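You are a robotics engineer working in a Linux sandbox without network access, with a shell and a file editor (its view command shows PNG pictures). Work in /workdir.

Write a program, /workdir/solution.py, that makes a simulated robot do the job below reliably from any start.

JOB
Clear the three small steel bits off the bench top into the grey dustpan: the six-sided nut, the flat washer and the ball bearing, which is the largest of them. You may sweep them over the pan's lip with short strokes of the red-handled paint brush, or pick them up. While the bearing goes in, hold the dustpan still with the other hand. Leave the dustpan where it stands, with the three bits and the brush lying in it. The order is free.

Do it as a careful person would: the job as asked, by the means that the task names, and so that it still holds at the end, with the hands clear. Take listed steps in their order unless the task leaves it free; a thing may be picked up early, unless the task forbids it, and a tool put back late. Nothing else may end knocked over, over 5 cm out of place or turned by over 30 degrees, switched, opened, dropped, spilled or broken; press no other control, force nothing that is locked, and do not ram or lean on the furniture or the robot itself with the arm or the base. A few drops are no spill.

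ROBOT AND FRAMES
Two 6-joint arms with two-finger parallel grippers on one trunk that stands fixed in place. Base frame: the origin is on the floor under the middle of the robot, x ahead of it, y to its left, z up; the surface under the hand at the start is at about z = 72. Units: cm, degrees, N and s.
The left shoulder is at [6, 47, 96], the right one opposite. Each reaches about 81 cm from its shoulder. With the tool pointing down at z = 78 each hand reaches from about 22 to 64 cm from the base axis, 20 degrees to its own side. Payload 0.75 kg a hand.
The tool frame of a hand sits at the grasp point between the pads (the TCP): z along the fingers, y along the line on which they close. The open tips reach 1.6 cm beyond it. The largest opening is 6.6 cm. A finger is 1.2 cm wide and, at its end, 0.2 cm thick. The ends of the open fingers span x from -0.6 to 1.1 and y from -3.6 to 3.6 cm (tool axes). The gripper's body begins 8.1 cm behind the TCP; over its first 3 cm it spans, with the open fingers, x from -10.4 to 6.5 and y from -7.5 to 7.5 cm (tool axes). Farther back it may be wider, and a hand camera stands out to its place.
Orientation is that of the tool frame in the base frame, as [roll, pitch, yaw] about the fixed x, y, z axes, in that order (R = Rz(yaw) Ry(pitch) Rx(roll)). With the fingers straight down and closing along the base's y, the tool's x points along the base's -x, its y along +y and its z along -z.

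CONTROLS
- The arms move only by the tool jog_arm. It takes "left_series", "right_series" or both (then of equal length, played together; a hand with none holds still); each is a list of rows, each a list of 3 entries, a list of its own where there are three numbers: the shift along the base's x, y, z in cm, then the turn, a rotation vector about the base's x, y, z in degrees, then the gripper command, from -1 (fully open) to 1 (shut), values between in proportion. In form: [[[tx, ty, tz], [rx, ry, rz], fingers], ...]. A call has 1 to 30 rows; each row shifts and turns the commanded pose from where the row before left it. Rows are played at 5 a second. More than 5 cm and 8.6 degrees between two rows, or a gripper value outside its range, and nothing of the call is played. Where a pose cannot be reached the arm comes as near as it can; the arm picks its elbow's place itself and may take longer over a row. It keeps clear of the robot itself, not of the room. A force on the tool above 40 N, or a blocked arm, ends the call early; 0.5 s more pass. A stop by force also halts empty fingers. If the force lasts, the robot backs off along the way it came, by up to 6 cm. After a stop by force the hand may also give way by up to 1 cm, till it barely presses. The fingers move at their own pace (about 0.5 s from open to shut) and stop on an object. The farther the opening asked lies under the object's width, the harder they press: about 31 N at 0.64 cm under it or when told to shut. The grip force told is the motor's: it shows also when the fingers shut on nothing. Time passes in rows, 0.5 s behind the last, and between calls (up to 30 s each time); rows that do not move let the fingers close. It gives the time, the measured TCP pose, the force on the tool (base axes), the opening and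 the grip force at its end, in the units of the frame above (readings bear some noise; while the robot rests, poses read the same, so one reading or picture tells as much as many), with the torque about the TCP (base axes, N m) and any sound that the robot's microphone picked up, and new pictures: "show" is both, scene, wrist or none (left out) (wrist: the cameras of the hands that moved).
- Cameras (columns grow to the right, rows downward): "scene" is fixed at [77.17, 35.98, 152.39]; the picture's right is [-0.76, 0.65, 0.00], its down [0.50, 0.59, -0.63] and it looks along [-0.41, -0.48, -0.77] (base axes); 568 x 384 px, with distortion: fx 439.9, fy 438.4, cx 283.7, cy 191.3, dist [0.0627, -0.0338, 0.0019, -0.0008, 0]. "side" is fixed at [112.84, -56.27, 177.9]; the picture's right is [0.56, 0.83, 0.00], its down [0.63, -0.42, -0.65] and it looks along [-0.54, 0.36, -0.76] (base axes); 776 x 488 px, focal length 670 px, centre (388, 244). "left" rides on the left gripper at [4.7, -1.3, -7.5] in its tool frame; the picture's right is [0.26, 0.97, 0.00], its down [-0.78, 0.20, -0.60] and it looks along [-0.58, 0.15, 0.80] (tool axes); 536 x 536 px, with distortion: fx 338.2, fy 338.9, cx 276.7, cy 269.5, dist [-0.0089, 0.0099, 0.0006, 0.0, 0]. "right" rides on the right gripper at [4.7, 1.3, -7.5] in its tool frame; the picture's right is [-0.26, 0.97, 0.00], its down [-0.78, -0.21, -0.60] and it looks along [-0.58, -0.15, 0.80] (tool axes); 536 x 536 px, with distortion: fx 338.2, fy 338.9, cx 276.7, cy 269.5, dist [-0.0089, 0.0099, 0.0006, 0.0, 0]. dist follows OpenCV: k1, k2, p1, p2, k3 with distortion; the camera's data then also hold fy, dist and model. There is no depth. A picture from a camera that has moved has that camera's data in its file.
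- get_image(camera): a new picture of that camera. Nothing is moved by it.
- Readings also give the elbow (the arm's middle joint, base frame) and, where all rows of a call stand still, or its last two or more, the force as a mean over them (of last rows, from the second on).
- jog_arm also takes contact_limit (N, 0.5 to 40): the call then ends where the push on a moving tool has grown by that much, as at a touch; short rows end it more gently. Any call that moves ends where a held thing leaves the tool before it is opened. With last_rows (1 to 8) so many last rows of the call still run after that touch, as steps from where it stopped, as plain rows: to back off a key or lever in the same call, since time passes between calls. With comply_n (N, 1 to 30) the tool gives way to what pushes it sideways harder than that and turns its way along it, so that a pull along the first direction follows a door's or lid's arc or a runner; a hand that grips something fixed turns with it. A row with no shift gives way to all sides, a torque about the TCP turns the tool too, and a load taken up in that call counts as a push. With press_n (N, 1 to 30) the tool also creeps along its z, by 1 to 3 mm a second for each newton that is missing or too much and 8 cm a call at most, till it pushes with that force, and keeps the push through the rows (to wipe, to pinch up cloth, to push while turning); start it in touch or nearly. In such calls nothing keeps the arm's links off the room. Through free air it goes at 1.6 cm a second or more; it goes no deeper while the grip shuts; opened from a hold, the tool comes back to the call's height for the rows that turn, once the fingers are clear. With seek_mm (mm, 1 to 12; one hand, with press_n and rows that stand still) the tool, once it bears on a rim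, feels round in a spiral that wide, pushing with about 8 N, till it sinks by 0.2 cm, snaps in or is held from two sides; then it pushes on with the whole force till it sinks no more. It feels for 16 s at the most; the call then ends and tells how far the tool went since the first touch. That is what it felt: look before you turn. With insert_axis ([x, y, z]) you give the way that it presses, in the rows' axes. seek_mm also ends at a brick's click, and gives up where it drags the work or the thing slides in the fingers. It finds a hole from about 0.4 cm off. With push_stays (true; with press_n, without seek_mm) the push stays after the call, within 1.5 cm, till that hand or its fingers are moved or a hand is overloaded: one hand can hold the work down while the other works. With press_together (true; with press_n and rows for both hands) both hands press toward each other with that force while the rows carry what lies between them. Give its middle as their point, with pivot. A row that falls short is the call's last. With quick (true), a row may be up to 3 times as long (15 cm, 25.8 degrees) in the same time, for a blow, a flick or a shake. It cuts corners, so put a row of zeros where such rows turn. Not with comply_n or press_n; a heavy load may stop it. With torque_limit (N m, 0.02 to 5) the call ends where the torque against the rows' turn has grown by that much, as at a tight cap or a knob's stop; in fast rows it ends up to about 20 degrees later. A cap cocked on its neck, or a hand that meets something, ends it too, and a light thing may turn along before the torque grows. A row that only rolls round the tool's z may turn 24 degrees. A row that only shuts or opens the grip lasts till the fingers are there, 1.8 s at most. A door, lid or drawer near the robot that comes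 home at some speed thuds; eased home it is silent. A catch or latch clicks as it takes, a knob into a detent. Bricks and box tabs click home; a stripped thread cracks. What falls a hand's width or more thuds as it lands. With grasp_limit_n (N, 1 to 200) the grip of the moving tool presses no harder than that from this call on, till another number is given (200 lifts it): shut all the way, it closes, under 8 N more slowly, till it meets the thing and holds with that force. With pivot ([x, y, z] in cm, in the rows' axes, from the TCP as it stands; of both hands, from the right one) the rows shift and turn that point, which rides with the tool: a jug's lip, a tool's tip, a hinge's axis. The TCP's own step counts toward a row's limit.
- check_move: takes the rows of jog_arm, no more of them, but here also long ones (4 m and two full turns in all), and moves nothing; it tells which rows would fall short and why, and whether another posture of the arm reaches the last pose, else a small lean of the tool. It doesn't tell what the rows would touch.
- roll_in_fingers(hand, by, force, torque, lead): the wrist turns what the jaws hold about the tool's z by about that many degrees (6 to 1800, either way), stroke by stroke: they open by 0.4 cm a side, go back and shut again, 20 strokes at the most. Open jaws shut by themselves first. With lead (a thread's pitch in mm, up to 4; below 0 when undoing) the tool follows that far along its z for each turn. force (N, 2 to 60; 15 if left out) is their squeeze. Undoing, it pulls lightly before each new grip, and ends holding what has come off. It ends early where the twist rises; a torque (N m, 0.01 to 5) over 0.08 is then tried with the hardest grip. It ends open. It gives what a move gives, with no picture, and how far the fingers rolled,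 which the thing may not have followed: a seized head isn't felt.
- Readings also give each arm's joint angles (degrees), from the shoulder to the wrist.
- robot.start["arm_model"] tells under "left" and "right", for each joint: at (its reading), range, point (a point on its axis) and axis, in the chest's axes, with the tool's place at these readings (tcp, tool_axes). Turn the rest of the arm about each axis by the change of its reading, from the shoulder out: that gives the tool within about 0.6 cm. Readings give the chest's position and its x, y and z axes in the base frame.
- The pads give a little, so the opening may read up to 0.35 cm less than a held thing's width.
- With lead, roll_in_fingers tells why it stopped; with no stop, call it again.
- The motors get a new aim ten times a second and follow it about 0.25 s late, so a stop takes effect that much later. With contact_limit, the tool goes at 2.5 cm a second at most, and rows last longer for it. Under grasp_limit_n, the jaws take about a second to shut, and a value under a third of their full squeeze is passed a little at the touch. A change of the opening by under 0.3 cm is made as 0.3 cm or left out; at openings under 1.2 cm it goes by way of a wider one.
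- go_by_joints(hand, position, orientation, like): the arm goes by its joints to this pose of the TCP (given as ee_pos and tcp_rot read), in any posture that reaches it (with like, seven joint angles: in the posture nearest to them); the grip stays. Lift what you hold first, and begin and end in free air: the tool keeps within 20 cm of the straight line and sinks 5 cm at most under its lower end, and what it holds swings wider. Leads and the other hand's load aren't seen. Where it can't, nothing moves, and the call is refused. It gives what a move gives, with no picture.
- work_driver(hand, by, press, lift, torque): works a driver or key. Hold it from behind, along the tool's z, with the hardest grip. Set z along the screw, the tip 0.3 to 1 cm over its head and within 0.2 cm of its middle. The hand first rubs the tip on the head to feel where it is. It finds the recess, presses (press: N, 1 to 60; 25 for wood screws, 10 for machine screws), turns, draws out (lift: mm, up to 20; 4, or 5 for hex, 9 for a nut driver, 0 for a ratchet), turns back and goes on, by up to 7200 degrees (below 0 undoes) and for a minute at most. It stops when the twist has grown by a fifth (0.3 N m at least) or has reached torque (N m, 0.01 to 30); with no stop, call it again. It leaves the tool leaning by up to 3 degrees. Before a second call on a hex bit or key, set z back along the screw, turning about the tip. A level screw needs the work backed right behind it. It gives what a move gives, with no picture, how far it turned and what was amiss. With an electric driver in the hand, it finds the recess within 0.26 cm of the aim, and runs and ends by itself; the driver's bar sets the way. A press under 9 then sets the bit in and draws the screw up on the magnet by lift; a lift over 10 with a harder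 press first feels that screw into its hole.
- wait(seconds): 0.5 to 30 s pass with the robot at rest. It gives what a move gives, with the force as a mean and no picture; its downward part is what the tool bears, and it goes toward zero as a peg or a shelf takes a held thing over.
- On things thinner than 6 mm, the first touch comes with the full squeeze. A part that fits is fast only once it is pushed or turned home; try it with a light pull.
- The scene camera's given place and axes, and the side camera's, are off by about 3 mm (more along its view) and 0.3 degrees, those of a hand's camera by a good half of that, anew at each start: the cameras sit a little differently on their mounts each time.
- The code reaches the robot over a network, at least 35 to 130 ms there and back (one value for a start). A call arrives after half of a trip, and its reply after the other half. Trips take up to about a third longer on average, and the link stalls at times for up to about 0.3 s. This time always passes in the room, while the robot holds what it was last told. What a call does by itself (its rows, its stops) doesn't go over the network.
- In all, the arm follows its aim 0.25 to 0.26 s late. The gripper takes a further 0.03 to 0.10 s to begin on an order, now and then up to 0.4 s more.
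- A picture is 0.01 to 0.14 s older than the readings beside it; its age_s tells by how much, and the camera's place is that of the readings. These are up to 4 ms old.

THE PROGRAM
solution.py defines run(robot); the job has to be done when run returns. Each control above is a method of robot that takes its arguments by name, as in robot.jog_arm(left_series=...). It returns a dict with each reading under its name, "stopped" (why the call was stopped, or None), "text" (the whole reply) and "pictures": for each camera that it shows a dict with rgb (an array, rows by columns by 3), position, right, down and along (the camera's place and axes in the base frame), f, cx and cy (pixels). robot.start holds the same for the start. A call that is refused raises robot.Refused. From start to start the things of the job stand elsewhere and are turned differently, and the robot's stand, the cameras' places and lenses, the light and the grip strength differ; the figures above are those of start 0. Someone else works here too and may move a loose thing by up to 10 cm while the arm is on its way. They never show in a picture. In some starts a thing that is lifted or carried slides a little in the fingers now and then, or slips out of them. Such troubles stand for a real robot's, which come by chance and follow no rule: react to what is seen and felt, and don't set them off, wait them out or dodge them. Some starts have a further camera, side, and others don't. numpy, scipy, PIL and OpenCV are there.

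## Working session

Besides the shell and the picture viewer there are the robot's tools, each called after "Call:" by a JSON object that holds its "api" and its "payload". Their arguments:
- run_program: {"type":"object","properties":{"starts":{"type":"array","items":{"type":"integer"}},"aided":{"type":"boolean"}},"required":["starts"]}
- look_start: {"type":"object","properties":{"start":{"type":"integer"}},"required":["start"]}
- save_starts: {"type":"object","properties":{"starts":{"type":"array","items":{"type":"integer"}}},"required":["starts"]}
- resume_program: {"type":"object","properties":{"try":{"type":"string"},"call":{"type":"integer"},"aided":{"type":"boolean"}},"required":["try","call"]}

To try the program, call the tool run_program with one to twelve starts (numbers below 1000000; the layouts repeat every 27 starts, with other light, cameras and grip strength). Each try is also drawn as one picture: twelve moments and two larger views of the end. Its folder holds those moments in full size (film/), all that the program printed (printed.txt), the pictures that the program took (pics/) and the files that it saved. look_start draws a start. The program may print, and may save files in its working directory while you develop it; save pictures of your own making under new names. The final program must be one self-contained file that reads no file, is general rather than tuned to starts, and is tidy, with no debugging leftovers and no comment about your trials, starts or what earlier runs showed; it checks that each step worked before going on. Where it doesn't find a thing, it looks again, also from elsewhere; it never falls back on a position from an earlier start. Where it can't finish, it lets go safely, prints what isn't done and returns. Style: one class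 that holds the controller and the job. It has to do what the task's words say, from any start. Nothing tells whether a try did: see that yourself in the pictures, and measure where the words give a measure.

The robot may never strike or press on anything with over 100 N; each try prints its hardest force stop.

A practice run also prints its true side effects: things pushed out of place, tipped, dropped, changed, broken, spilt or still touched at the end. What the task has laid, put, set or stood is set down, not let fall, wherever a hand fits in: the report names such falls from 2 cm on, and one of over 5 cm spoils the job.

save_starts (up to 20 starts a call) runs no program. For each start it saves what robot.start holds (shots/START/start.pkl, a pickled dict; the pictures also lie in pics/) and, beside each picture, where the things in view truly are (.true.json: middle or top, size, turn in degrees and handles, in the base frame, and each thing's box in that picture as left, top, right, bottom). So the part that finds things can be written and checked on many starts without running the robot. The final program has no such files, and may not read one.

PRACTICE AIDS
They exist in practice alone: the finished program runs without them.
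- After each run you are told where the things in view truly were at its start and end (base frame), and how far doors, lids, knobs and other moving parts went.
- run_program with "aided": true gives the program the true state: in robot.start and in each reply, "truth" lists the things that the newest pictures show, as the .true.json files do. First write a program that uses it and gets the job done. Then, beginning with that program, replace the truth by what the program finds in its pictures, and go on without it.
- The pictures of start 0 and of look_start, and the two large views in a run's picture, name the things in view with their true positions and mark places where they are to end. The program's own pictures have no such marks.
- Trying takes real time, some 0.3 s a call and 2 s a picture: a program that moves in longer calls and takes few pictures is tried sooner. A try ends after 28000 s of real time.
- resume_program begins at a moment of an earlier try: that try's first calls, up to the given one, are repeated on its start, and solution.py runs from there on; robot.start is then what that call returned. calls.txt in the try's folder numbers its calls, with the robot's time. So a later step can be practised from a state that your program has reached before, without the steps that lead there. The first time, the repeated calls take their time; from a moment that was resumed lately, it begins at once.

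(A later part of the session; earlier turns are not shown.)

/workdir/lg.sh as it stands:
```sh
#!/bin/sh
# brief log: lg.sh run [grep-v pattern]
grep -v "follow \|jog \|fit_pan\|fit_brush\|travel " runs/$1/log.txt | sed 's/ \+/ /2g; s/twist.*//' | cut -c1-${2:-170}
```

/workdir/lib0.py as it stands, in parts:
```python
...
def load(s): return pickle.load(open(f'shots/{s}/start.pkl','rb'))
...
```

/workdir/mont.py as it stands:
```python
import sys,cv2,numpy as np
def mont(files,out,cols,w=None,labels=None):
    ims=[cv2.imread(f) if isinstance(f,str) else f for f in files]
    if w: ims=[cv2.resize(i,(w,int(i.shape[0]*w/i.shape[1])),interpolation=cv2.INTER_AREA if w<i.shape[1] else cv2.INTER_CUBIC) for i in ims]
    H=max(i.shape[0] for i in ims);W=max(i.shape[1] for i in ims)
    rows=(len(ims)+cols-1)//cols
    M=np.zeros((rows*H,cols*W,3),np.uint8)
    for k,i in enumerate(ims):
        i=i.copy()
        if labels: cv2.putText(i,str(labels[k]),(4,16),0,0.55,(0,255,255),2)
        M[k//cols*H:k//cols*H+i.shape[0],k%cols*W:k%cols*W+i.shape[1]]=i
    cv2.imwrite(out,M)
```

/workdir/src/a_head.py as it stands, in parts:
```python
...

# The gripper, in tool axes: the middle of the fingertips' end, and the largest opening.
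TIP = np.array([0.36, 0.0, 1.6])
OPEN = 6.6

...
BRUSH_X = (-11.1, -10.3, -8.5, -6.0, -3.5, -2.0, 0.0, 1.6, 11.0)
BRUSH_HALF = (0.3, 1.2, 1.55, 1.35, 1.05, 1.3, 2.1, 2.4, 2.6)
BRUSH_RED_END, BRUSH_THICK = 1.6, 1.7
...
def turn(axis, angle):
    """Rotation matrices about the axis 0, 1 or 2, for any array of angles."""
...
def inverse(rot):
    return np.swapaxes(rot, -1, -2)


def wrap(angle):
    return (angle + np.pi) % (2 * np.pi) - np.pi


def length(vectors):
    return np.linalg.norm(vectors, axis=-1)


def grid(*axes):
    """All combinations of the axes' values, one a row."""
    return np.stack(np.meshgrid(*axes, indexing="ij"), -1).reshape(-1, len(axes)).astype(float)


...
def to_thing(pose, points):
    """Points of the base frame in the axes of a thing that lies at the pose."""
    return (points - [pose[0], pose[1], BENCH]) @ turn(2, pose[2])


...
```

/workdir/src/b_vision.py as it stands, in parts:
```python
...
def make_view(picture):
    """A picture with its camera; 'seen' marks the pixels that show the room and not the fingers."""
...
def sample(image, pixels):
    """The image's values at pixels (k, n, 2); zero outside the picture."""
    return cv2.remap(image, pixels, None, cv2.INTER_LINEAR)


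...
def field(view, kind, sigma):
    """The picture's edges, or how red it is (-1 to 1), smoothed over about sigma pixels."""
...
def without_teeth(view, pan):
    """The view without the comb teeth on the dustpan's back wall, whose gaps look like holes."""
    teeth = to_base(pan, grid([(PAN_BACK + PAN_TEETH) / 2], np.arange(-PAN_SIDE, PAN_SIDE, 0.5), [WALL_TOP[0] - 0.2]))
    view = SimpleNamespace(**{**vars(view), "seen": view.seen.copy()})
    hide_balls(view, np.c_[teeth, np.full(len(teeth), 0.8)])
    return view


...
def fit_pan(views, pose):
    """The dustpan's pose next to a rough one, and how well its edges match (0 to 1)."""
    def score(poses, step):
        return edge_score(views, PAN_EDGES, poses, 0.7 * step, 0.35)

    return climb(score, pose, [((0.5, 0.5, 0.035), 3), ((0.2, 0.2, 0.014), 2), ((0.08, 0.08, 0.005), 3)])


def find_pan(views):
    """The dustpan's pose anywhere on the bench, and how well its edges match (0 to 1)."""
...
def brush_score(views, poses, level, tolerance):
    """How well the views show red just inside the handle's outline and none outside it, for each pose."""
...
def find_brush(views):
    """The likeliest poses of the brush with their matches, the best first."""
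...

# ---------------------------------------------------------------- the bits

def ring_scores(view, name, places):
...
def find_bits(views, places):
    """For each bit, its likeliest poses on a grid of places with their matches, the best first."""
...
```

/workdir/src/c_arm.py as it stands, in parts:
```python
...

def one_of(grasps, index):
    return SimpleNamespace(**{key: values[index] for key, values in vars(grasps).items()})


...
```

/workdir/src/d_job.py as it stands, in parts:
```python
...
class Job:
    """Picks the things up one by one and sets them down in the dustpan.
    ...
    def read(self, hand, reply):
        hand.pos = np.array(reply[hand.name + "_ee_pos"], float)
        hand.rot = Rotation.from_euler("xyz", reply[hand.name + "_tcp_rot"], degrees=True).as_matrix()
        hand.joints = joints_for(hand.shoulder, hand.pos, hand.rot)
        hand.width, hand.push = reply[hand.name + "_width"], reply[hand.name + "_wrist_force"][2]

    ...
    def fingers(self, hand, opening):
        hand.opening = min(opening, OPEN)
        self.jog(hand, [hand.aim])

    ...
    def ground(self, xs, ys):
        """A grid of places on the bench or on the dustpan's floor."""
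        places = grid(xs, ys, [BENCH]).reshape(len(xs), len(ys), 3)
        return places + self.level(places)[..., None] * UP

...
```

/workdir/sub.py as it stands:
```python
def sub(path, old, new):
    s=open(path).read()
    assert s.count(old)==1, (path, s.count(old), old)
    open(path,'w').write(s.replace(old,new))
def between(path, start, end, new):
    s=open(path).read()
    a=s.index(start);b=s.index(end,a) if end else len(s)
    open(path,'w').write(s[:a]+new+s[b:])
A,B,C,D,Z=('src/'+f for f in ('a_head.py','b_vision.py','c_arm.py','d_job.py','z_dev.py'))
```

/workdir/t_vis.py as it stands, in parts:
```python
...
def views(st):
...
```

View /workdir/v/x.png

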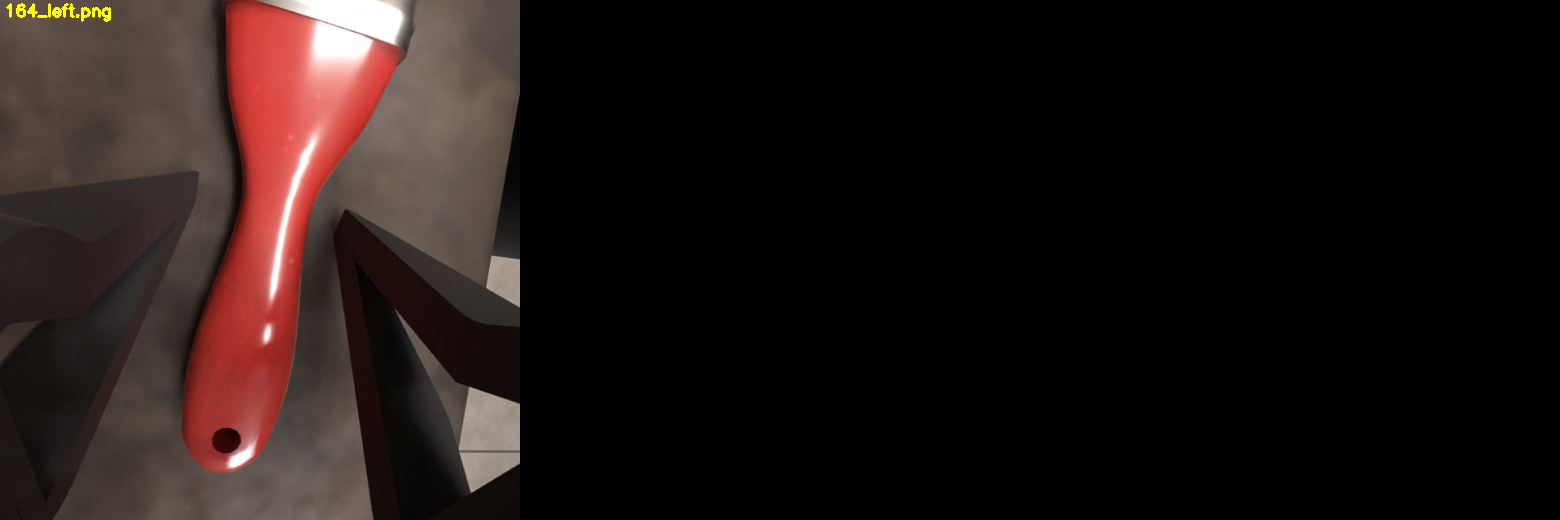

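```bash
cd /workdir && cat t_hang.py; python3 t_hang.py "runs/011*"; python3 - <<'E'
import pickle,glob,numpy as np
from mont import mont
V=pickle.load(open('runs/011_start118/views.pkl','rb'))
print(V[35]['truth']['paint brush'],V[35]['pose'])
fs=sorted(glob.glob('runs/011_start118/pics/*_scene.png'));print([f[-13:] for f in fs])
f=[x for x in fs if 176<=int(x[-13:-10])<=200]
mont([V[35]['rgb'][...,::-1].copy()]+f[:2],'v/x.png',3,520)
E
grep "fit_brush" runs/011_start1{18,20,30}/log.txt | awk -F: '{c[$1]++; if (c[$1]<=4) print}' | cut -c1-200
```

```text
import pickle,glob,re,sys,numpy as np
np.set_printoptions(precision=1,suppress=True)
for r in sorted(glob.glob(sys.argv[1])):
    try: V=pickle.load(open(r+'/views.pkl','rb'))
    except: continue
    for i,v in enumerate(V):
        t=v['truth'].get('paint brush')
        if t and t['centre'][2]>74:
            out=[]
            for w in (V[i-1],v):
                t=w['truth']['paint brush'];c=np.array(t['centre']);x=c-t['handles'][0];x/=np.linalg.norm(x)
                off=np.r_[np.array(w['truth']['dustpan']['centre'][:2])-w['pan'][:2],0] if 0 else np.r_[np.array(V[4]['truth']['dustpan']['centre'][:2])-V[4]['pan'][:2],0]
                pos,rot=w['pose'];tip=pos+rot@[0.36,0,1.2]+off
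                y=np.cross([0,0,1],x);y/=np.linalg.norm(y);z=np.cross(x,y)
                out.append(f"tip {np.array([x,y,z])@(tip-c)} pitch {np.degrees(np.arcsin(x[2])):.0f} tool {np.degrees(np.arcsin(rot[:,2]@x)):.0f}")
            print(r[5:],i,' -> '.join(out))
{'name': 'paint brush', 'centre': [57.0, 14.9, 86.1], 'size': [22.0, 5.1, 1.7], 'yaw': -84.0, 'tilt': 49, 'foot_top_z': [77.0, 95.2], 'handles': [[56.6, 19.2, 90.8]]} (array([56.73364874, 17.63899032, 90.34086562]), array([[-0.09296131,  0.99504259,  0.03533319],
       [ 0.89058605,  0.09896566, -0.44391699],
       [-0.44521308, -0.00979986, -0.89537102]]))
['000_scene.png', '004_scene.png', '051_scene.png', '083_scene.png', '099_scene.png', '144_scene.png', '193_scene.png', '218_scene.png', '245_scene.png', '258_scene.png', '327_scene.png', '342_scene.png', '391_scene.png', '409_scene.png', '411_scene.png']
runs/011_start118/log.txt:  fit_brush [  55.6  -18.8 -180. ] -> [  55.65  -19.05 -178.97] 0.79 level 0.0
runs/011_start118/log.txt:  fit_brush [ 64.4 -18.8   0. ] -> [ 64.7  -18.9    1.03] 0.61 level 0.0
runs/011_start118/log.txt:  fit_brush [79.6 48.4 50. ] -> [79.65 47.85 47.99] 0.52 level 0.0
runs/011_start118/log.txt:  fit_brush [  69.47   45.2  -150.  ] -> [  69.77   45.35 -150.46] 0.52 level 0.0
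runs/011_start120/log.txt:  fit_brush [ 51.6 -22.8   0. ] -> [ 51.6  -23.     0.57] 0.77 level 0.0
runs/011_start120/log.txt:  fit_brush [  42.8  -22.8 -180. ] -> [ 42.9  -23.   178.57] 0.59 level 0.0
runs/011_start120/log.txt:  fit_brush [79.14 47.33 50.  ] -> [79.19 47.48 49.89] 0.49 level 0.0
runs/011_start120/log.txt:  fit_brush [  69.47   45.2  -150.  ] -> [  69.32   44.75 -149.54] 0.54 level 0.0
runs/011_start130/log.txt:  fit_brush [ 52.4 -27.6   0. ] -> [ 52.1 -27.3   0. ] 0.79 level 0.0
runs/011_start130/log.txt:  fit_brush [  42.8  -27.6 -180. ] -> [ 43.2  -27.15 177.65] 0.61 level 0.0
runs/011_start130/log.txt:  fit_brush [79.6 42.8 50. ] -> [80.35 42.9  45.65] 0.52 level 0.0
runs/011_start130/log.txt:  fit_brush [  73.66   35.07 -130.  ] -> [  73.91   35.52 -131.89] 0.53 level 0.0Traceback (most recent call last):
  File "/workdir/t_hang.py", line 12, in <module>
    off=np.r_[np.array(w['truth']['dustpan']['centre'][:2])-w['pan'][:2],0] if 0 else np.r_[np.array(V[4]['truth']['dustpan']['centre'][:2])-V[4]['pan'][:2],0]
                                                                                                                                             ~~~~~~~~~~~^^^^
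TypeError: 'NoneType' object is not subscriptable
```

View /workdir/v/x.png

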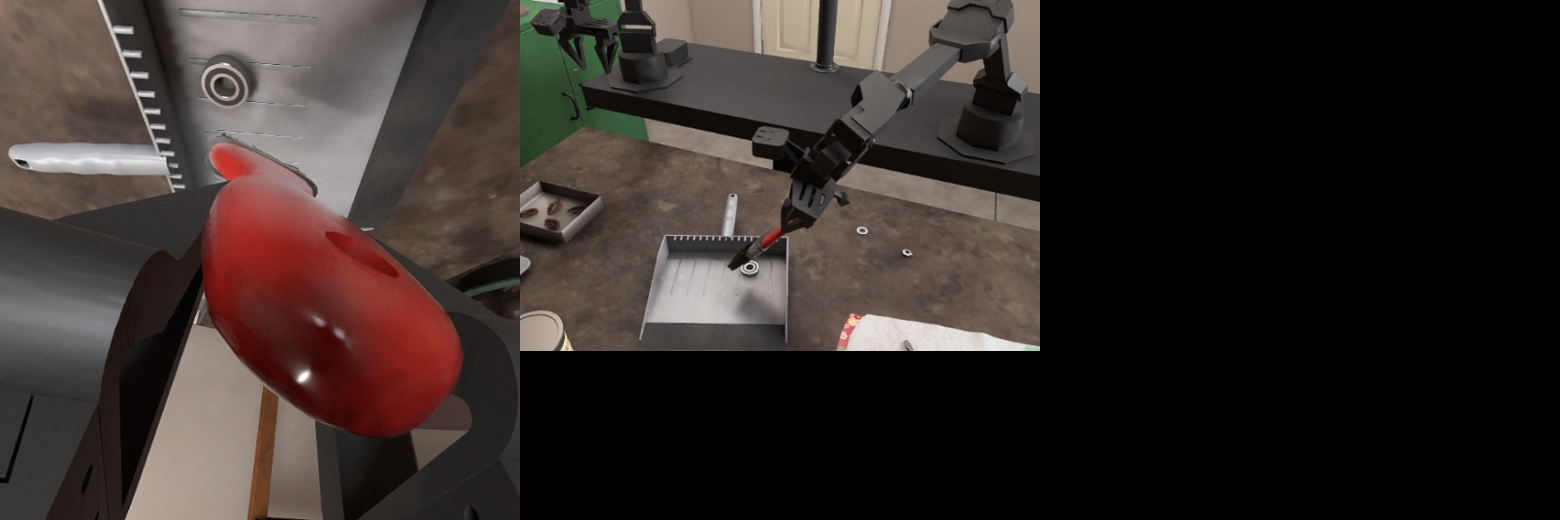

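```bash
cd /workdir && free -m; cat > t_mem.py <<'E'
import sys,glob,json,resource,time
exec(''.join(open('src/'+f).read() for f in ('a_head.py','b_vision.py','c_arm.py','d_job.py')))
def pic(f):
    p=json.load(open(f[:-4]+'.json'));p['rgb']=cv2.imread(f)[...,::-1];return p
V=[make_view(pic(f)) for f in sorted(glob.glob('runs/011_start126/pics/*.png')) if 'side' not in f]
print(len(V))
J=Job.__new__(Job);J.pan=np.array([43.02,-2.2,np.radians(-86.7)])
def m(s): print(s,resource.getrusage(0).ru_maxrss//1024,'MB',round(time.process_time(),1),flush=True)
m('start');fit_pan(V,J.pan);m('fit');find_pan(V[:6]);m('findpan')
P=J.ground(np.arange(16, 78, 0.1), np.arange(-50, 62, 0.1));m('ground')
W=[without_teeth(v,J.pan) for v in V];m('teeth')
find_bits(W,P);m('bits');print(find_brush(V));m('brush')
E
python3 t_mem.py; dmesg 2>/dev/null | tail -3; cat /sys/fs/cgroup/memory.max 2>/dev/null
```

```text
               total        used        free      shared  buff/cache   available
Mem:            3984         314        3511          13         382        3670
Swap:              0           0           0
20
start 188 MB 0.9
fit 390 MB 3.4
findpan 441 MB 5.9
ground 454 MB 5.9
teeth 454 MB 5.9
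bits 773 MB 35.2
[(array([ 48.15 , -27.4  ,  -0.068]), np.float64(0.5274080326169203)), (array([ 39.07153798, -26.76081458,   3.07705973]), np.float64(0.3889248794746361)), (array([ 36.05      , -26.5       ,  -3.21859265]), np.float64(0.31738722368053923)), (array([81.5       , 51.3       ,  0.90566463]), np.float64(0.23544401939598328))]
brush 773 MB 40.4
```

```bash
cd /workdir && cat > t_x.py <<'E'
import sys,pickle,glob,json
exec(''.join(open('src/'+f).read() for f in ('a_head.py','b_vision.py','c_arm.py','d_job.py')))
np.set_printoptions(precision=2,suppress=True,linewidth=200)
def mk(v): return SimpleNamespace(rgb=v['rgb'].astype(np.float32),seen=v['seen'].astype(np.float32),fields={},pos=v['pos'],axes=v['axes'],focal=v['focal'],centre=v['centre'],dist=v['dist'])
def pic(f):
    p=json.load(open(f[:-4]+'.json'));p['rgb']=cv2.imread(f)[...,::-1];return p
for r in ('011_start118','011_start120','011_start130'):
    V=pickle.load(open(f'runs/{r}/views.pkl','rb'));b=V[19]['places']['brush']
    W=[make_view(pic(f'runs/{r}/pics/004_scene.png'))]+[mk(v) for v in V[:18]]
    print(r,np.array([brush_score([w],b[None],0,0.18)[0] for w in W]))
    if r.endswith('118'):
        im=[w.rgb.astype(np.uint8)[...,::-1]*np.where(w.seen>0,1,0.4)[...,None] for w in W[3:7]]
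        cv2.imwrite('v/x.png',cv2.resize(np.hstack(im),None,fx=.7,fy=.7))
E
python3 t_x.py; grep -h -A1 "fit_brush" runs/010*/log.txt runs/009*/log.txt | grep -B1 "^search" | grep -c . ; for r in runs/009* runs/010*; do sed -n '1,/^search/p' $r/log.txt | grep fit_brush | awk '{print $(NF-2)}' | sort -r | head -2 | tr '\n' ' '; echo -n "| "; done
```

```text
011_start118 [0.88 0.   0.93 0.   0.   0.46 0.   0.   0.   0.   0.78 0.   0.   0.   0.1  0.98 0.99 0.   0.  ]
011_start120 [0.84 0.   0.93 0.   0.4  0.39 0.91 0.   0.   0.   0.62 0.   0.   0.82 0.95 0.93 0.93 0.   0.96]
011_start130 [0.94 0.   0.86 0.   0.87 0.31 0.91 0.   0.   0.   0.46 0.   0.   0.95 0.95 0.93 0.27 0.   0.95]
89
0.91 0.66 | 0.82 0.63 | 0.90 0.70 | 0.80 0.64 | 0.94 0.71 | 0.83 0.63 | 0.85 0.61 | 0.93 0.69 | 0.92 0.66 | 0.90 0.68 | 0.92 0.68 | 0.88 0.65 | 0.87 0.60 | 0.81 0.65 | [ WARN:0@0.536] global loadsave.cpp:1063 imwrite_ Unsupported depth image for selected encoder is fallbacked to CV_8U.
```

View /workdir/v/x.png

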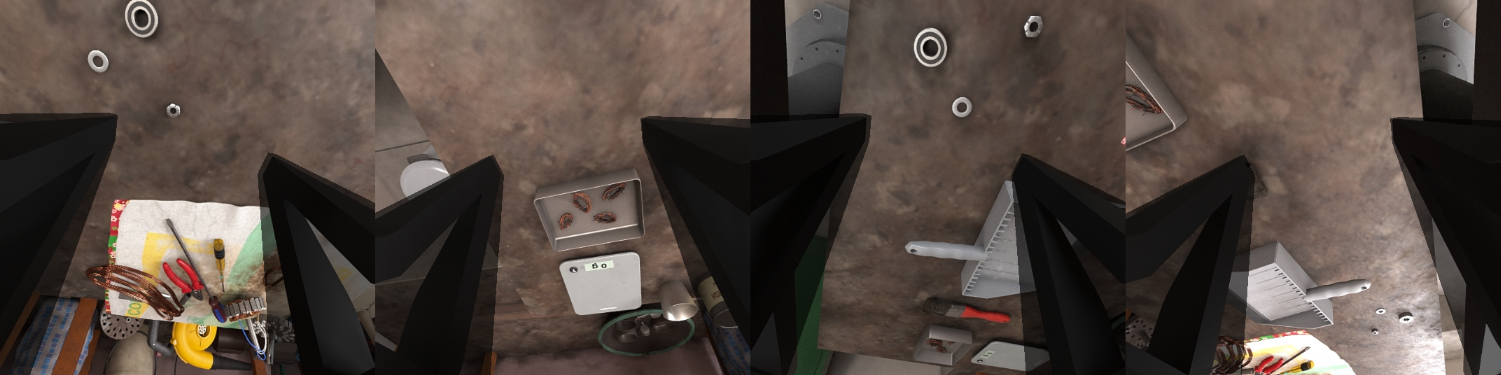

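```bash
cd /workdir && python3 - <<'E'
from sub import *
sub(B,'''# ---------------------------------------------------------------- the bits
''','''def brush_droop(view, pos, rot, grasp):
    """How far the brush has tipped between the fingers, about the tool's y, by the outline of its red handle."""
    x = np.linspace(BRUSH_X[0] + 0.9, BRUSH_RED_END - 0.7, 20)
    y = np.maximum(np.interp(x, BRUSH_X, BRUSH_HALF) - BRUSH_THICK / 2, 0)
    balls = np.vstack([np.c_[x, side * y, np.full(len(x), BRUSH_THICK / 2)] for side in (-1, 0, 1)])
    angles = np.radians(np.arange(-80, 81, 4))
    centres = pos - view.pos + tipped(balls, grasp, angles) @ rot.T
    pixels = grid(*(np.arange(4, size, 8) for size in view.seen.shape[::-1]))
    rays = np.c_[(pixels - view.centre) / view.focal, np.ones(len(pixels))] @ view.axes
    rays /= length(rays)[:, None]
    red = sample(field(view, "red", 1) * view.seen, pixels[None].astype(np.float32))[0]
    covered = [(each @ rays.T > np.sqrt(np.maximum(length(each) ** 2 - BRUSH_THICK ** 2 / 4, 0))[:, None]).any(0)
               for each in centres]
    return angles[np.argmax(covered @ red)]


# ---------------------------------------------------------------- the bits
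''')
sub(C,'''def one_of(grasps, index):''','''def tipped(points, grasp, angles):
    """Points of a held thing in tool axes, for each angle by which it may have tipped between the fingers."""
    return ((points - grasp.pos) @ grasp.rot - PINCH) @ inverse(turn(1, angles)) + PINCH


def one_of(grasps, index):''')
sub(A,'''# The gripper, in tool axes: the middle of the fingertips' end, and the largest opening.
TIP = np.array([0.36, 0.0, 1.6])
''','''# The gripper, in tool axes: the middle of the fingertips' end and of their grip, and the largest opening.
TIP, PINCH = np.array([0.36, 0.0, 1.6]), np.array([0.36, 0.0, 0.8])
''')
E
cat > t_droop.py <<'E'
import sys,pickle,glob,json,time
exec(''.join(open('src/'+f).read() for f in ('a_head.py','b_vision.py','c_arm.py','d_job.py')))
np.set_printoptions(precision=2,suppress=True,linewidth=200)
def mk(v): return SimpleNamespace(rgb=v['rgb'].astype(np.float32),seen=v['seen'].astype(np.float32),fields={},pos=v['pos'],axes=v['axes'],focal=v['focal'],centre=v['centre'],dist=v['dist'])
ims=[]
for r in sorted(sum((glob.glob('runs/'+a+'*') for a in sys.argv[1:]),[])):
    try: V=pickle.load(open(r+'/views.pkl','rb'))
    except: continue
    for i,v in enumerate(V):
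        t=v['truth'].get('paint brush')
        if t and t['centre'][2]>76 and V[i-1]['pose'][0][2]<75:
            w=V[i-1];b=w['places']['brush'];p0,r0=w['pose']
            g=SimpleNamespace(pos=to_thing(b,p0),rot=turn(2,b[2]).T@r0)
            g.pos[1]=0;g.pos[2]=min(g.pos[2],1.7)
            t0=time.time();d=brush_droop(mk(v),*v['pose'],g)
            x=np.subtract(t['centre'],t['handles'][0]);x/=length(x);xt=x@v['pose'][1];x0=np.array([1.,0,0])@g.rot
            true=wrap(np.arctan2(xt[0],xt[2])-np.arctan2(x0[0],x0[2]))
            print(r[5:],i,f'grip {g.pos[0]:.1f} cam side {np.sign(g.rot[0,0]):.0f} est {np.degrees(d):.0f} true {np.degrees(true):.0f} pitch {np.degrees(np.arcsin(x[2])):.0f} {time.time()-t0:.1f}s')
E
python3 t_droop.py 007 008 009 010 011
```

```text
007_start0 7 grip -3.7 cam side 1 est 0 true 0 pitch 0 0.0s
007_start19 7 grip -2.9 cam side -1 est 4 true 0 pitch 1 0.0s
007_start8 7 grip -3.8 cam side 1 est -4 true -4 pitch -1 0.0s
007_start8 12 grip -4.0 cam side 1 est 0 true -0 pitch 0 0.0s
008_start40 13 grip 4.1 cam side -1 est 36 true 29 pitch -26 0.0s
008_start40 18 grip -4.1 cam side 1 est -16 true -27 pitch -26 0.0s
008_start45 16 grip -3.2 cam side -1 est 0 true -1 pitch 1 0.0s
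008_start46 12 grip -2.8 cam side -1 est 4 true -1 pitch 3 0.0s
008_start60 15 grip 4.1 cam side -1 est 28 true 33 pitch -28 0.0s
008_start62 28 grip -3.9 cam side 1 est 0 true 1 pitch 0 0.0s
008_start62 33 grip -3.9 cam side 1 est 0 true -2 pitch -1 0.0s
009_start40 20 grip -3.4 cam side -1 est 24 true 23 pitch -22 0.0s
009_start43 21 grip -3.3 cam side -1 est 4 true -2 pitch -2 0.0s
009_start54 13 grip -3.8 cam side 1 est -4 true 1 pitch 0 0.0s
009_start55 13 grip -4.0 cam side 1 est 0 true -1 pitch -4 0.0s
009_start56 13 grip -3.9 cam side 1 est 0 true -0 pitch -3 0.0s
009_start57 13 grip -3.9 cam side 1 est 4 true -1 pitch -1 0.1s
009_start58 14 grip -2.9 cam side -1 est -4 true 1 pitch 2 0.0s
009_start58 19 grip -3.6 cam side 1 est -4 true -5 pitch -7 0.0s
009_start60 17 grip 4.0 cam side -1 est 8 true 17 pitch -13 0.0s
010_start113 13 grip 3.9 cam side -1 est 0 true -1 pitch 4 0.0s
010_start124 22 grip -4.2 cam side 1 est 0 true 3 pitch 2 0.0s
010_start126 22 grip -3.0 cam side -1 est 0 true -0 pitch 1 0.0s
010_start131 14 grip -3.9 cam side 1 est 0 true 1 pitch -2 0.0s
010_start134 13 grip 3.9 cam side -1 est 0 true -3 pitch 3 0.0s
011_start118 35 grip -3.4 cam side -1 est 44 true 49 pitch -47 0.0s
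011_start118 40 grip -7.8 cam side -1 est -4 true 0 pitch 0 0.0s
011_start119 27 grip 3.9 cam side -1 est 0 true 0 pitch -1 0.0s
011_start120 28 grip -4.5 cam side 1 est 0 true -2 pitch 0 0.0s
011_start124 27 grip -3.7 cam side 1 est 0 true -0 pitch 0 0.0s
011_start130 31 grip -3.1 cam side -1 est 0 true -1 pitch 1 0.0s
```

```bash
cd /workdir && python3 - <<'E'
import pickle,glob,numpy as np
R=[]
for f in glob.glob('runs/0[01]*/jogs.pkl'):
    for j in pickle.load(open(f,'rb')):
        R.append((np.degrees(j['q'][2]),np.degrees(j['q'][1]),np.linalg.norm(j['F']),np.hypot(*j['F'][:2])))
R=np.array(R)
for a,b in zip((0,20,24,28,32,36,40,50,70),(20,24,28,32,36,40,50,70,180)):
    m=(R[:,0]>=a)&(R[:,0]<b)
    if m.any(): print(a,b,m.sum(),'lean %.0f-%.0f'%(R[m,1].min(),R[m,1].max()),'F max %.0f p90 %.0f horiz max %.0f'%(R[m,2].max(),np.percentile(R[m,2],90),R[m,3].max()))
E
./lg.sh 011_start124 200 | grep -v "^ *bits" | sed -n '/put_away bearing/,/put_away brush/p' | head -70; ./lg.sh 011_start130 200 | grep -B16 -A22 "! pick the fingers missed" | grep -v "^ *bits"
```

```text
0 20 2 lean 81-81 F max 35 p90 35 horiz max 35
20 24 5 lean 64-81 F max 34 p90 33 horiz max 33
24 28 8 lean 69-82 F max 37 p90 35 horiz max 37
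28 32 41 lean 64-78 F max 38 p90 32 horiz max 37
32 36 163 lean 60-80 F max 38 p90 32 horiz max 37
36 40 239 lean 57-79 F max 36 p90 29 horiz max 34
40 50 624 lean 53-77 F max 35 p90 27 horiz max 34
50 70 1898 lean 35-70 F max 30 p90 23 horiz max 30
70 180 2018 lean -5-62 F max 28 p90 18 horiz max 24
> put_away bearing [call 11 t=21.5]
  > sight bearing [call 11 t=21.5]
    plan bearing left cost 31.7 direct True tilt 0 w3.5 yaw 350 goal [ 9.3 -8.4]
    > hold_pan [call 11 t=21.5]
      look #6 r z83.9 REGFAIL shift [-0.06 -0.45 -0.12] 
      locate_pan [ 60.24 11.52 171.66] 0.52 was [ 60.2 11.3 172.81] truth ([59.9, 11.6, 75.2], 172.0, 0)
      > touch [call 15 t=56.4]
        TEXT None | time_s: 61.6 / left_ee_pos: [33.01, 38.41, 97.05] / left_tcp_rot: [178.5, -0.4, 176.3] / left_wrist_force: [2.5, -1.3, -1.2] / left_wrist_torque: [-0.04, -0.04, -0.03] / left_width
        ! touch the right hand's move ended early (out of reach)
      ! hold_pan the right hand's move ended early (out of reach)
    ! sight the right hand's move ended early (out of reach)
  ! put_away the right hand's move ended early (out of reach)
> put_away bearing [call 22 t=65.0]
  > sight bearing [call 22 t=65.0]
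    plan bearing left cost 41.6 direct True tilt 0 w3.5 yaw 350 goal [ 9.3 -8.4]
    > hold_pan [call 22 t=65.0]
      look #7 r z85.9 reg shift [ 0.93 -0.82 0.17] 
      locate_pan [ 59.78 11.3 171.43] 0.59 was [ 60.24 11.52 171.66] truth ([59.5, 11.6, 75.2], 171.0, 0)
      > touch [call 28 t=81.4]
      touch height 0.32
    plan bearing left cost 1.1 direct True tilt 0 w3.5 yaw 350 goal [ 9.3 -8.4]
    look #8 l z84.9 reg shift [ 0.04 -0.34 0.12] 
    spot bearing near [42. 40.6 0. ] -> [41.96 40.68 0. ] truth ([41.9, 40.9, 72.5], -16.0, 0)
  > pick bearing [call 39 t=92.7]
    look #9 l z76.2 - shift [ 0.04 -0.34 0.12] 
    spot bearing near [41.96 40.68 0. ] -> [41.94 40.66 0. ] truth ([41.9, 40.9, 72.5], -16.0, 0)
    > touch [call 42 t=96.9]
    touch height 0.08
    look #10 l z73.5 - shift [ 0.04 -0.34 0.04] 
    spot bearing near [41.94 40.66 0. ] -> [41.92 40.64 0. ] truth ([41.9, 40.9, 72.5], -16.0, 0)
    > touch [call 53 t=106.9]
    touch height 0.00
    look #11 l z73.5 - shift [ 0.04 -0.34 0.04] 
    spot bearing near [41.92 40.64 0. ] -> [41.96 40.68 0. ] truth ([41.9, 40.9, 72.5], -16.0, 0)
    > touch [call 68 t=120.2]
    touch height -0.01
    look #12 l z73.5 - shift [ 0.04 -0.34 0.05] 
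    spot bearing near [41.96 40.68 0. ] -> [41.94 40.66 0. ] truth ([41.9, 40.9, 72.5], -16.0, 0)
    ! pick the fingers don't get round the bearing
  ! put_away the fingers don't get round the bearing
> put_away bearing [call 84 t=137.5]
  > sight bearing [call 84 t=137.5]
    plan bearing left cost 43.0 direct True tilt 0 w3.5 yaw 50 goal [ 9.3 -8.4]
    > hold_pan [call 84 t=137.5]
      look #13 r z86.1 REGFAIL shift [ 0.93 -0.82 0.17] 
      locate_pan [ 60.9 11.12 170. ] 0.35 was [ 59.78 11.3 171.43] truth ([59.5, 11.5, 75.2], 171.0, 0)
      > touch [call 90 t=159.4]
        ! touch the right hand doesn't get to its place
      ! hold_pan the right hand doesn't get to its place
    ! sight the right hand doesn't get to its place
  ! put_away the right hand doesn't get to its place
> put_away bearing [call 95 t=167.8]
  > sight bearing [call 95 t=167.8]
    plan bearing left cost 44.2 direct True tilt 0 w3.5 yaw 50 goal [ 9.3 -8.4]
    > hold_pan [call 95 t=167.8]
      look #14 r z85.4 reg shift [ 0.57 -1.13 -0.18] 
      locate_pan [ 59.78 11.26 171.43] 0.61 was [ 59.78 11.3 171.43] truth ([59.5, 11.5, 75.2], 171.0, 0)
      > touch [call 100 t=190.2]
      touch height 0.47
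    plan bearing left cost 1.3 direct True tilt 0 w3.5 yaw 50 goal [ 9.3 -8.4]
    look #15 l z84.8 reg shift [ 0.18 -0.37 0.11] 
    spot bearing near [41.94 40.66 0. ] -> [42.08 40.62 0. ] truth ([41.9, 40.9, 72.5], -16.0, 0)
  > pick bearing [call 110 t=206.2]
    look #16 l z76.2 - shift [ 0.18 -0.37 0.11] 
    spot bearing near [42.08 40.62 0. ] -> [42.12 40.48 0. ] truth ([41.9, 40.9, 72.5], -16.0, 0)
    > touch [call 113 t=214.6]
    touch height 0.07
    look #17 l z73.5 - shift [ 0.18 -0.37 0.04] 
    spot bearing near [42.12 40.48 0. ] -> [42.1 40.46 0. ] truth ([41.9, 40.9, 72.5], -16.0, 0)
    fingers l 0.0 -> 3.31 at [42.01 40.94 73.57] F[3.0, -1.1, 8.1] 33.2
    spot washer near [47. 29.1 0. ] -> [47.02 29.06 0. ] truth ([46.6, 29.2, 72.1], -45.0, 0)
  > pick washer [call 161 t=266.4]
    look #34 l z76.9 - shift [ 0.2 -0.55 -0.44] 
    spot washer near [47.02 29.06 0. ] -> [47. 29.1 0. ] truth ([46.6, 29.2, 72.1], -45.0, 0)
    > touch [call 164 t=272.2]
    touch height -0.14
    look #35 l z73.9 - shift [ 0.2 -0.55 -0.31] 
    spot washer near [47. 29.1 0. ] -> [47.04 29.08 0. ] truth ([46.6, 29.2, 72.1], -45.0, 0)
    > touch [call 176 t=286.6]
    touch height 1.19
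    look #36 l z75.0 - shift [ 0.2 -0.55 -1.5 ] 
    spot washer near [47.04 29.08 0. ] -> [46.78 29.06 0. ] truth ([46.6, 29.2, 72.1], -45.0, 0)
    fingers l 0.0 -> 0.0 at [47.31 28.54 73.53] F[-5.0, 1.3, 1.3] 22.7
    ! pick the fingers missed the washer
  ! put_away the fingers missed the washer
  fingers l 2.4 -> 2.4 at [47.31 28.55 73.53] F[2.1, -0.6, 1.4] 0.1
> put_away washer [call 185 t=298.6]
  > sight washer [call 185 t=298.6]
    plan washer left cost 12.1 direct True tilt 15 w2.4 yaw 80 goal [ 0.9 -1.2]
    look #37 l z86.9 reg shift [ 0.54 -0.23 -0.12] 
    spot washer near [46.78 29.06 0. ] -> [47.04 29.02 0. ] truth ([46.6, 29.2, 72.1], -45.0, 0)
  > pick washer [call 187 t=304.8]
    look #38 l z76.3 - shift [ 0.54 -0.23 -0.12] 
    spot washer near [47.04 29.02 0. ] -> [47.08 28.82 0. ] truth ([46.6, 29.2, 72.1], -45.0, 0)
    > touch [call 190 t=311.0]
    touch height -0.08
    look #39 l z73.6 - shift [ 0.54 -0.23 -0.05] 
    spot washer near [47.08 28.82 0. ] -> [47.06 28.86 0. ] truth ([46.6, 29.2, 72.1], -45.0, 0)
    fingers l 0.0 -> 2.26 at [47.32 29.1 73.55] F[-12.4, 4.8, 7.9] 32.8
    grip washer [0.32 0. 1.57] tilt 15 w 2.26
  choose_goal [43.83 -2.77 98.85] in pan [ 0.9 -1.2]
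  > set_down [call 202 t=324.6]
    look #40 l z82.1 - shift [ 0.54 -0.23 -0.05] 
```

```bash
cd /workdir && sed -n '/> pick bearing \[call 39/,/fingers don/p' runs/011_start124/log.txt | cut -c1-170 | grep -v bits | head -48; echo; sed -n '/> touch  \[call 176/,/missed/p' runs/011_start130/log.txt | cut -c1-170 | grep -v bits
```

```text
  > pick bearing [call 39 t=92.7]
    follow l n3 at [42.41 40.47 81.62] miss [ 0.1  -0.15  0.02] 0.5 sag [ 0.27 -0.31  0.96 -0.58 -0.43  0.5 ] F[3.8, 0.7, 6.6] w5.7
    follow l n4 at [42.15 40.53 76.36] miss [-0.16 -0.09 -0.04] 0.7 sag [ 0.14 -0.13  0.75 -0.64  0.25  0.75] F[-6.2, 0.4, 7.2] w5.7
    look #9 l z76.2 - shift [ 0.04 -0.34  0.12] twist [-0.53 -2.03  3.95]
    spot bearing near [41.96 40.68  0.  ] -> [41.94 40.66  0.  ] truth ([41.9, 40.9, 72.5], -16.0, 0)
    > touch  [call 42 t=96.9]
      follow l n1 at [42.48 40.45 75.38] miss [ 0.19 -0.15  0.18] 0.4 sag [ 0.06 -0.3   0.54 -0.72  0.3   0.75] F[0.3, -0.5, 6.4] w5.7
      follow l n1 at [42.42 40.6  75.24] miss [0.13 0.   0.04] 0.4 sag [ 0.18 -0.35  0.52 -0.98  0.22  0.9 ] F[4.1, -0.7, 4.6] w5.7
      follow l n2 at [42.19 40.72 74.32] miss [-0.1   0.12 -0.18] 0.6 sag [ 0.19 -0.14  0.52 -0.5  -0.02  0.8 ] F[2.3, 1.1, 6.1] w5.7
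      jog    [42.19 40.69 74.2 ] push 6.3 w5.7
      jog    [42.09 40.69 73.95] push 4.7 w5.7
      jog    [42.  40.7 73.7] push 4.9 w5.7
      jog    [42.02 40.7  73.68] push 13.0 w5.7
      jog    [42.03 40.69 73.68] push 18.6 w5.7
      jog    [42.03 40.69 73.67] push 13.0 w5.66
    touch height 0.08
    look #10 l z73.5 - shift [ 0.04 -0.34  0.04] twist [-0.53 -2.03  3.95]
    spot bearing near [41.94 40.66  0.  ] -> [41.92 40.64  0.  ] truth ([41.9, 40.9, 72.5], -16.0, 0)
    follow l n2 at [41.8  40.74 74.86] miss [-0.24  0.06 -0.54] 0.7 sag [ 0.19  0.68  0.57 -0.64 -0.29  0.8 ] F[10.4, -1.6, -10.8] w5.7
    > touch  [call 53 t=106.9]
      follow l n1 at [42.04 40.46 75.23] miss [-0.23 -0.12  0.03] 0.6 sag [ 0.17  0.63  0.6  -0.84 -0.14  0.59] F[1.9, 1.3, -8.8] w5.7
      follow l n1 at [42.28 40.42 75.32] miss [ 0.01 -0.16  0.12] 0.3 sag [ 0.02  0.63  0.61 -0.84 -0.11  0.59] F[3.8, -1.1, -8.4] w5.7
      follow l n3 at [42.51 40.59 74.86] miss [0.24 0.01 0.36] 0.7 sag [ 0.09  0.06  0.61 -0.82 -0.21  0.69] F[-10.1, 0.4, 5.8] w5.7
      jog    [42.46 40.62 74.74] push 5.4 w5.7
      jog    [42.45 40.65 74.53] push 6.6 w5.7
      jog    [42.47 40.68 74.29] push 6.3 w5.7
      jog    [42.53 40.67 74.19] push 6.1 w5.7
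      jog    [42.55 40.69 73.96] push 6.2 w5.7
      jog    [42.55 40.67 73.78] push 7.0 w5.7
      jog    [42.54 40.67 73.61] push 10.9 w5.7
      jog    [42.55 40.67 73.6 ] push 15.0 w5.7
      jog    [42.57 40.67 73.6 ] push 19.4 w5.7
      jog    [42.57 40.67 73.59] push 13.4 w5.7
    touch height 0.00
    look #11 l z73.5 - shift [ 0.04 -0.34  0.04] twist [-0.53 -2.03  3.95]
    spot bearing near [41.92 40.64  0.  ] -> [41.96 40.68  0.  ] truth ([41.9, 40.9, 72.5], -16.0, 0)
    follow l n2 at [42.23 40.85 75.05] miss [-0.32  0.18 -0.35] 0.9 sag [ 0.09  0.51  0.84 -0.52 -0.2   0.51] F[10.5, -0.7, -11.1] w5.7
    > touch  [call 68 t=120.2]
      follow l n1 at [42.28 40.62 75.19] miss [-0.03  0.   -0.01] 0.2 sag [ 0.06  0.51  0.87 -0.43 -0.18  0.51] F[-2.8, 0.7, -7.5] w5.7
      follow l n2 at [42.64 40.55 74.89] miss [ 0.33 -0.07  0.39] 0.9 sag [ 0.08 -0.08  0.87 -0.43 -0.39  0.51] F[-6.6, 1.7, 5.8] w5.7
      jog    [42.63 40.52 74.69] push 6.8 w5.7
      jog    [42.63 40.54 74.43] push 5.2 w5.7
      jog    [42.62 40.51 74.25] push 5.9 w5.7
      jog    [42.55 40.55 73.97] push 6.6 w5.7
      jog    [42.55 40.54 73.92] push 7.2 w5.7
      jog    [42.62 40.53 73.75] push 6.0 w5.7
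      jog    [42.62 40.54 73.6 ] push 9.1 w5.7
      jog    [42.63 40.53 73.59] push 12.1 w5.7

    > touch  [call 176 t=286.6]
      follow l n1 at [47.4  28.64 75.25] miss [0.1  0.01 0.08] 0.6 sag [ 0.59  1.2   0.11 -1.02  0.92  0.93] F[16.9, -9.4, -7.9] w4.56
      follow l n2 at [47.33 28.63 74.85] miss [ 0.03 -0.    0.38] 0.6 sag [ 0.59  0.44  0.68 -1.02  0.57  0.93] F[7.8, -2.5, 1.4] w4.56
      jog    [47.34 28.61 74.83] push 3.9 w4.56
      jog    [47.39 28.57 74.76] push 5.4 w4.56
      jog    [47.37 28.57 74.73] push 0.2 w4.56
    touch height 1.19
    look #36 l z75.0 - shift [ 0.2  -0.55 -1.5 ] twist [-1.06 -2.56  3.02]
    spot washer near [47.04 29.08  0.  ] -> [46.78 29.06  0.  ] truth ([46.6, 29.2, 72.1], -45.0, 0)
    fingers l 0.0 -> 0.0 at [47.31 28.54 73.53] F[-5.0, 1.3, 1.3] 22.7
    ! pick the fingers missed the washer
```

```bash
cd /workdir && python3 - <<'E'
import glob,re,collections,numpy as np
C=collections.defaultdict(list);NS=0;N=0;lv=[]
for r in sorted(glob.glob('runs/00[89]*')+glob.glob('runs/01*')):
    L=open(r+'/log.txt').read()
    for m in re.finditer(r'> pick (\w+) .*?(?=\n    fingers|\n    ! pick)',L,re.S):
        C[m[1]].append(m[0].count('> touch'))
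    for m in re.finditer(r'> touch .*?touch height (\S+)',L,re.S):
        J=re.findall(r'jog +\[.*? (\S+?) *\] push (\S+)',m[0]);F=re.findall(r'follow .*? at \[.*? (\S+?) *\] miss.*?F\[.*?, .*?, (.*?)\]',m[0])
        a=np.array([F[-1]]+J[:-1],float);N+=1
        if a[0,0]-a[-1,0]<=0.25: NS+=1;print(r[5:],m[1],a.tolist())
        lv.append(a[-1,1])
for k,v in C.items(): print(k,collections.Counter(v))
print(N,NS,np.percentile(lv,[0,5,50,95,100]))
E
```

```text
008_start40 0.71 [[74.39, 9.5], [74.3, 9.0], [74.21, 14.1], [74.21, 23.2]]
008_start40 0.79 [[74.81, 4.8], [74.64, 3.9], [74.59, 8.5], [74.58, 11.1]]
009_start40 0.69 [[74.28, 10.0], [74.21, 14.6], [74.19, 18.2]]
009_start57 0.60 [[74.58, 4.8], [74.57, 5.8], [74.54, 7.1], [74.49, 6.3], [74.46, 7.9], [74.45, 10.0]]
010_start113 0.87 [[74.88, 5.2], [74.8, 7.0], [74.72, 8.2]]
011_start118 1.17 [[75.2, 10.2], [75.14, 12.4], [75.09, 12.7], [75.06, 14.1], [74.97, 17.6]]
011_start130 1.19 [[74.85, 1.4], [74.83, 3.9], [74.76, 5.4]]
bearing Counter({1: 23, 2: 4, 0: 1, 3: 1})
brush Counter({1: 37})
washer Counter({1: 26, 0: 4, 3: 2, 2: 2})
nut Counter({1: 18, 2: 5, 0: 1, 3: 1})
252 7 [ 5.4   8.1  11.4  19.19 26.  ]
```

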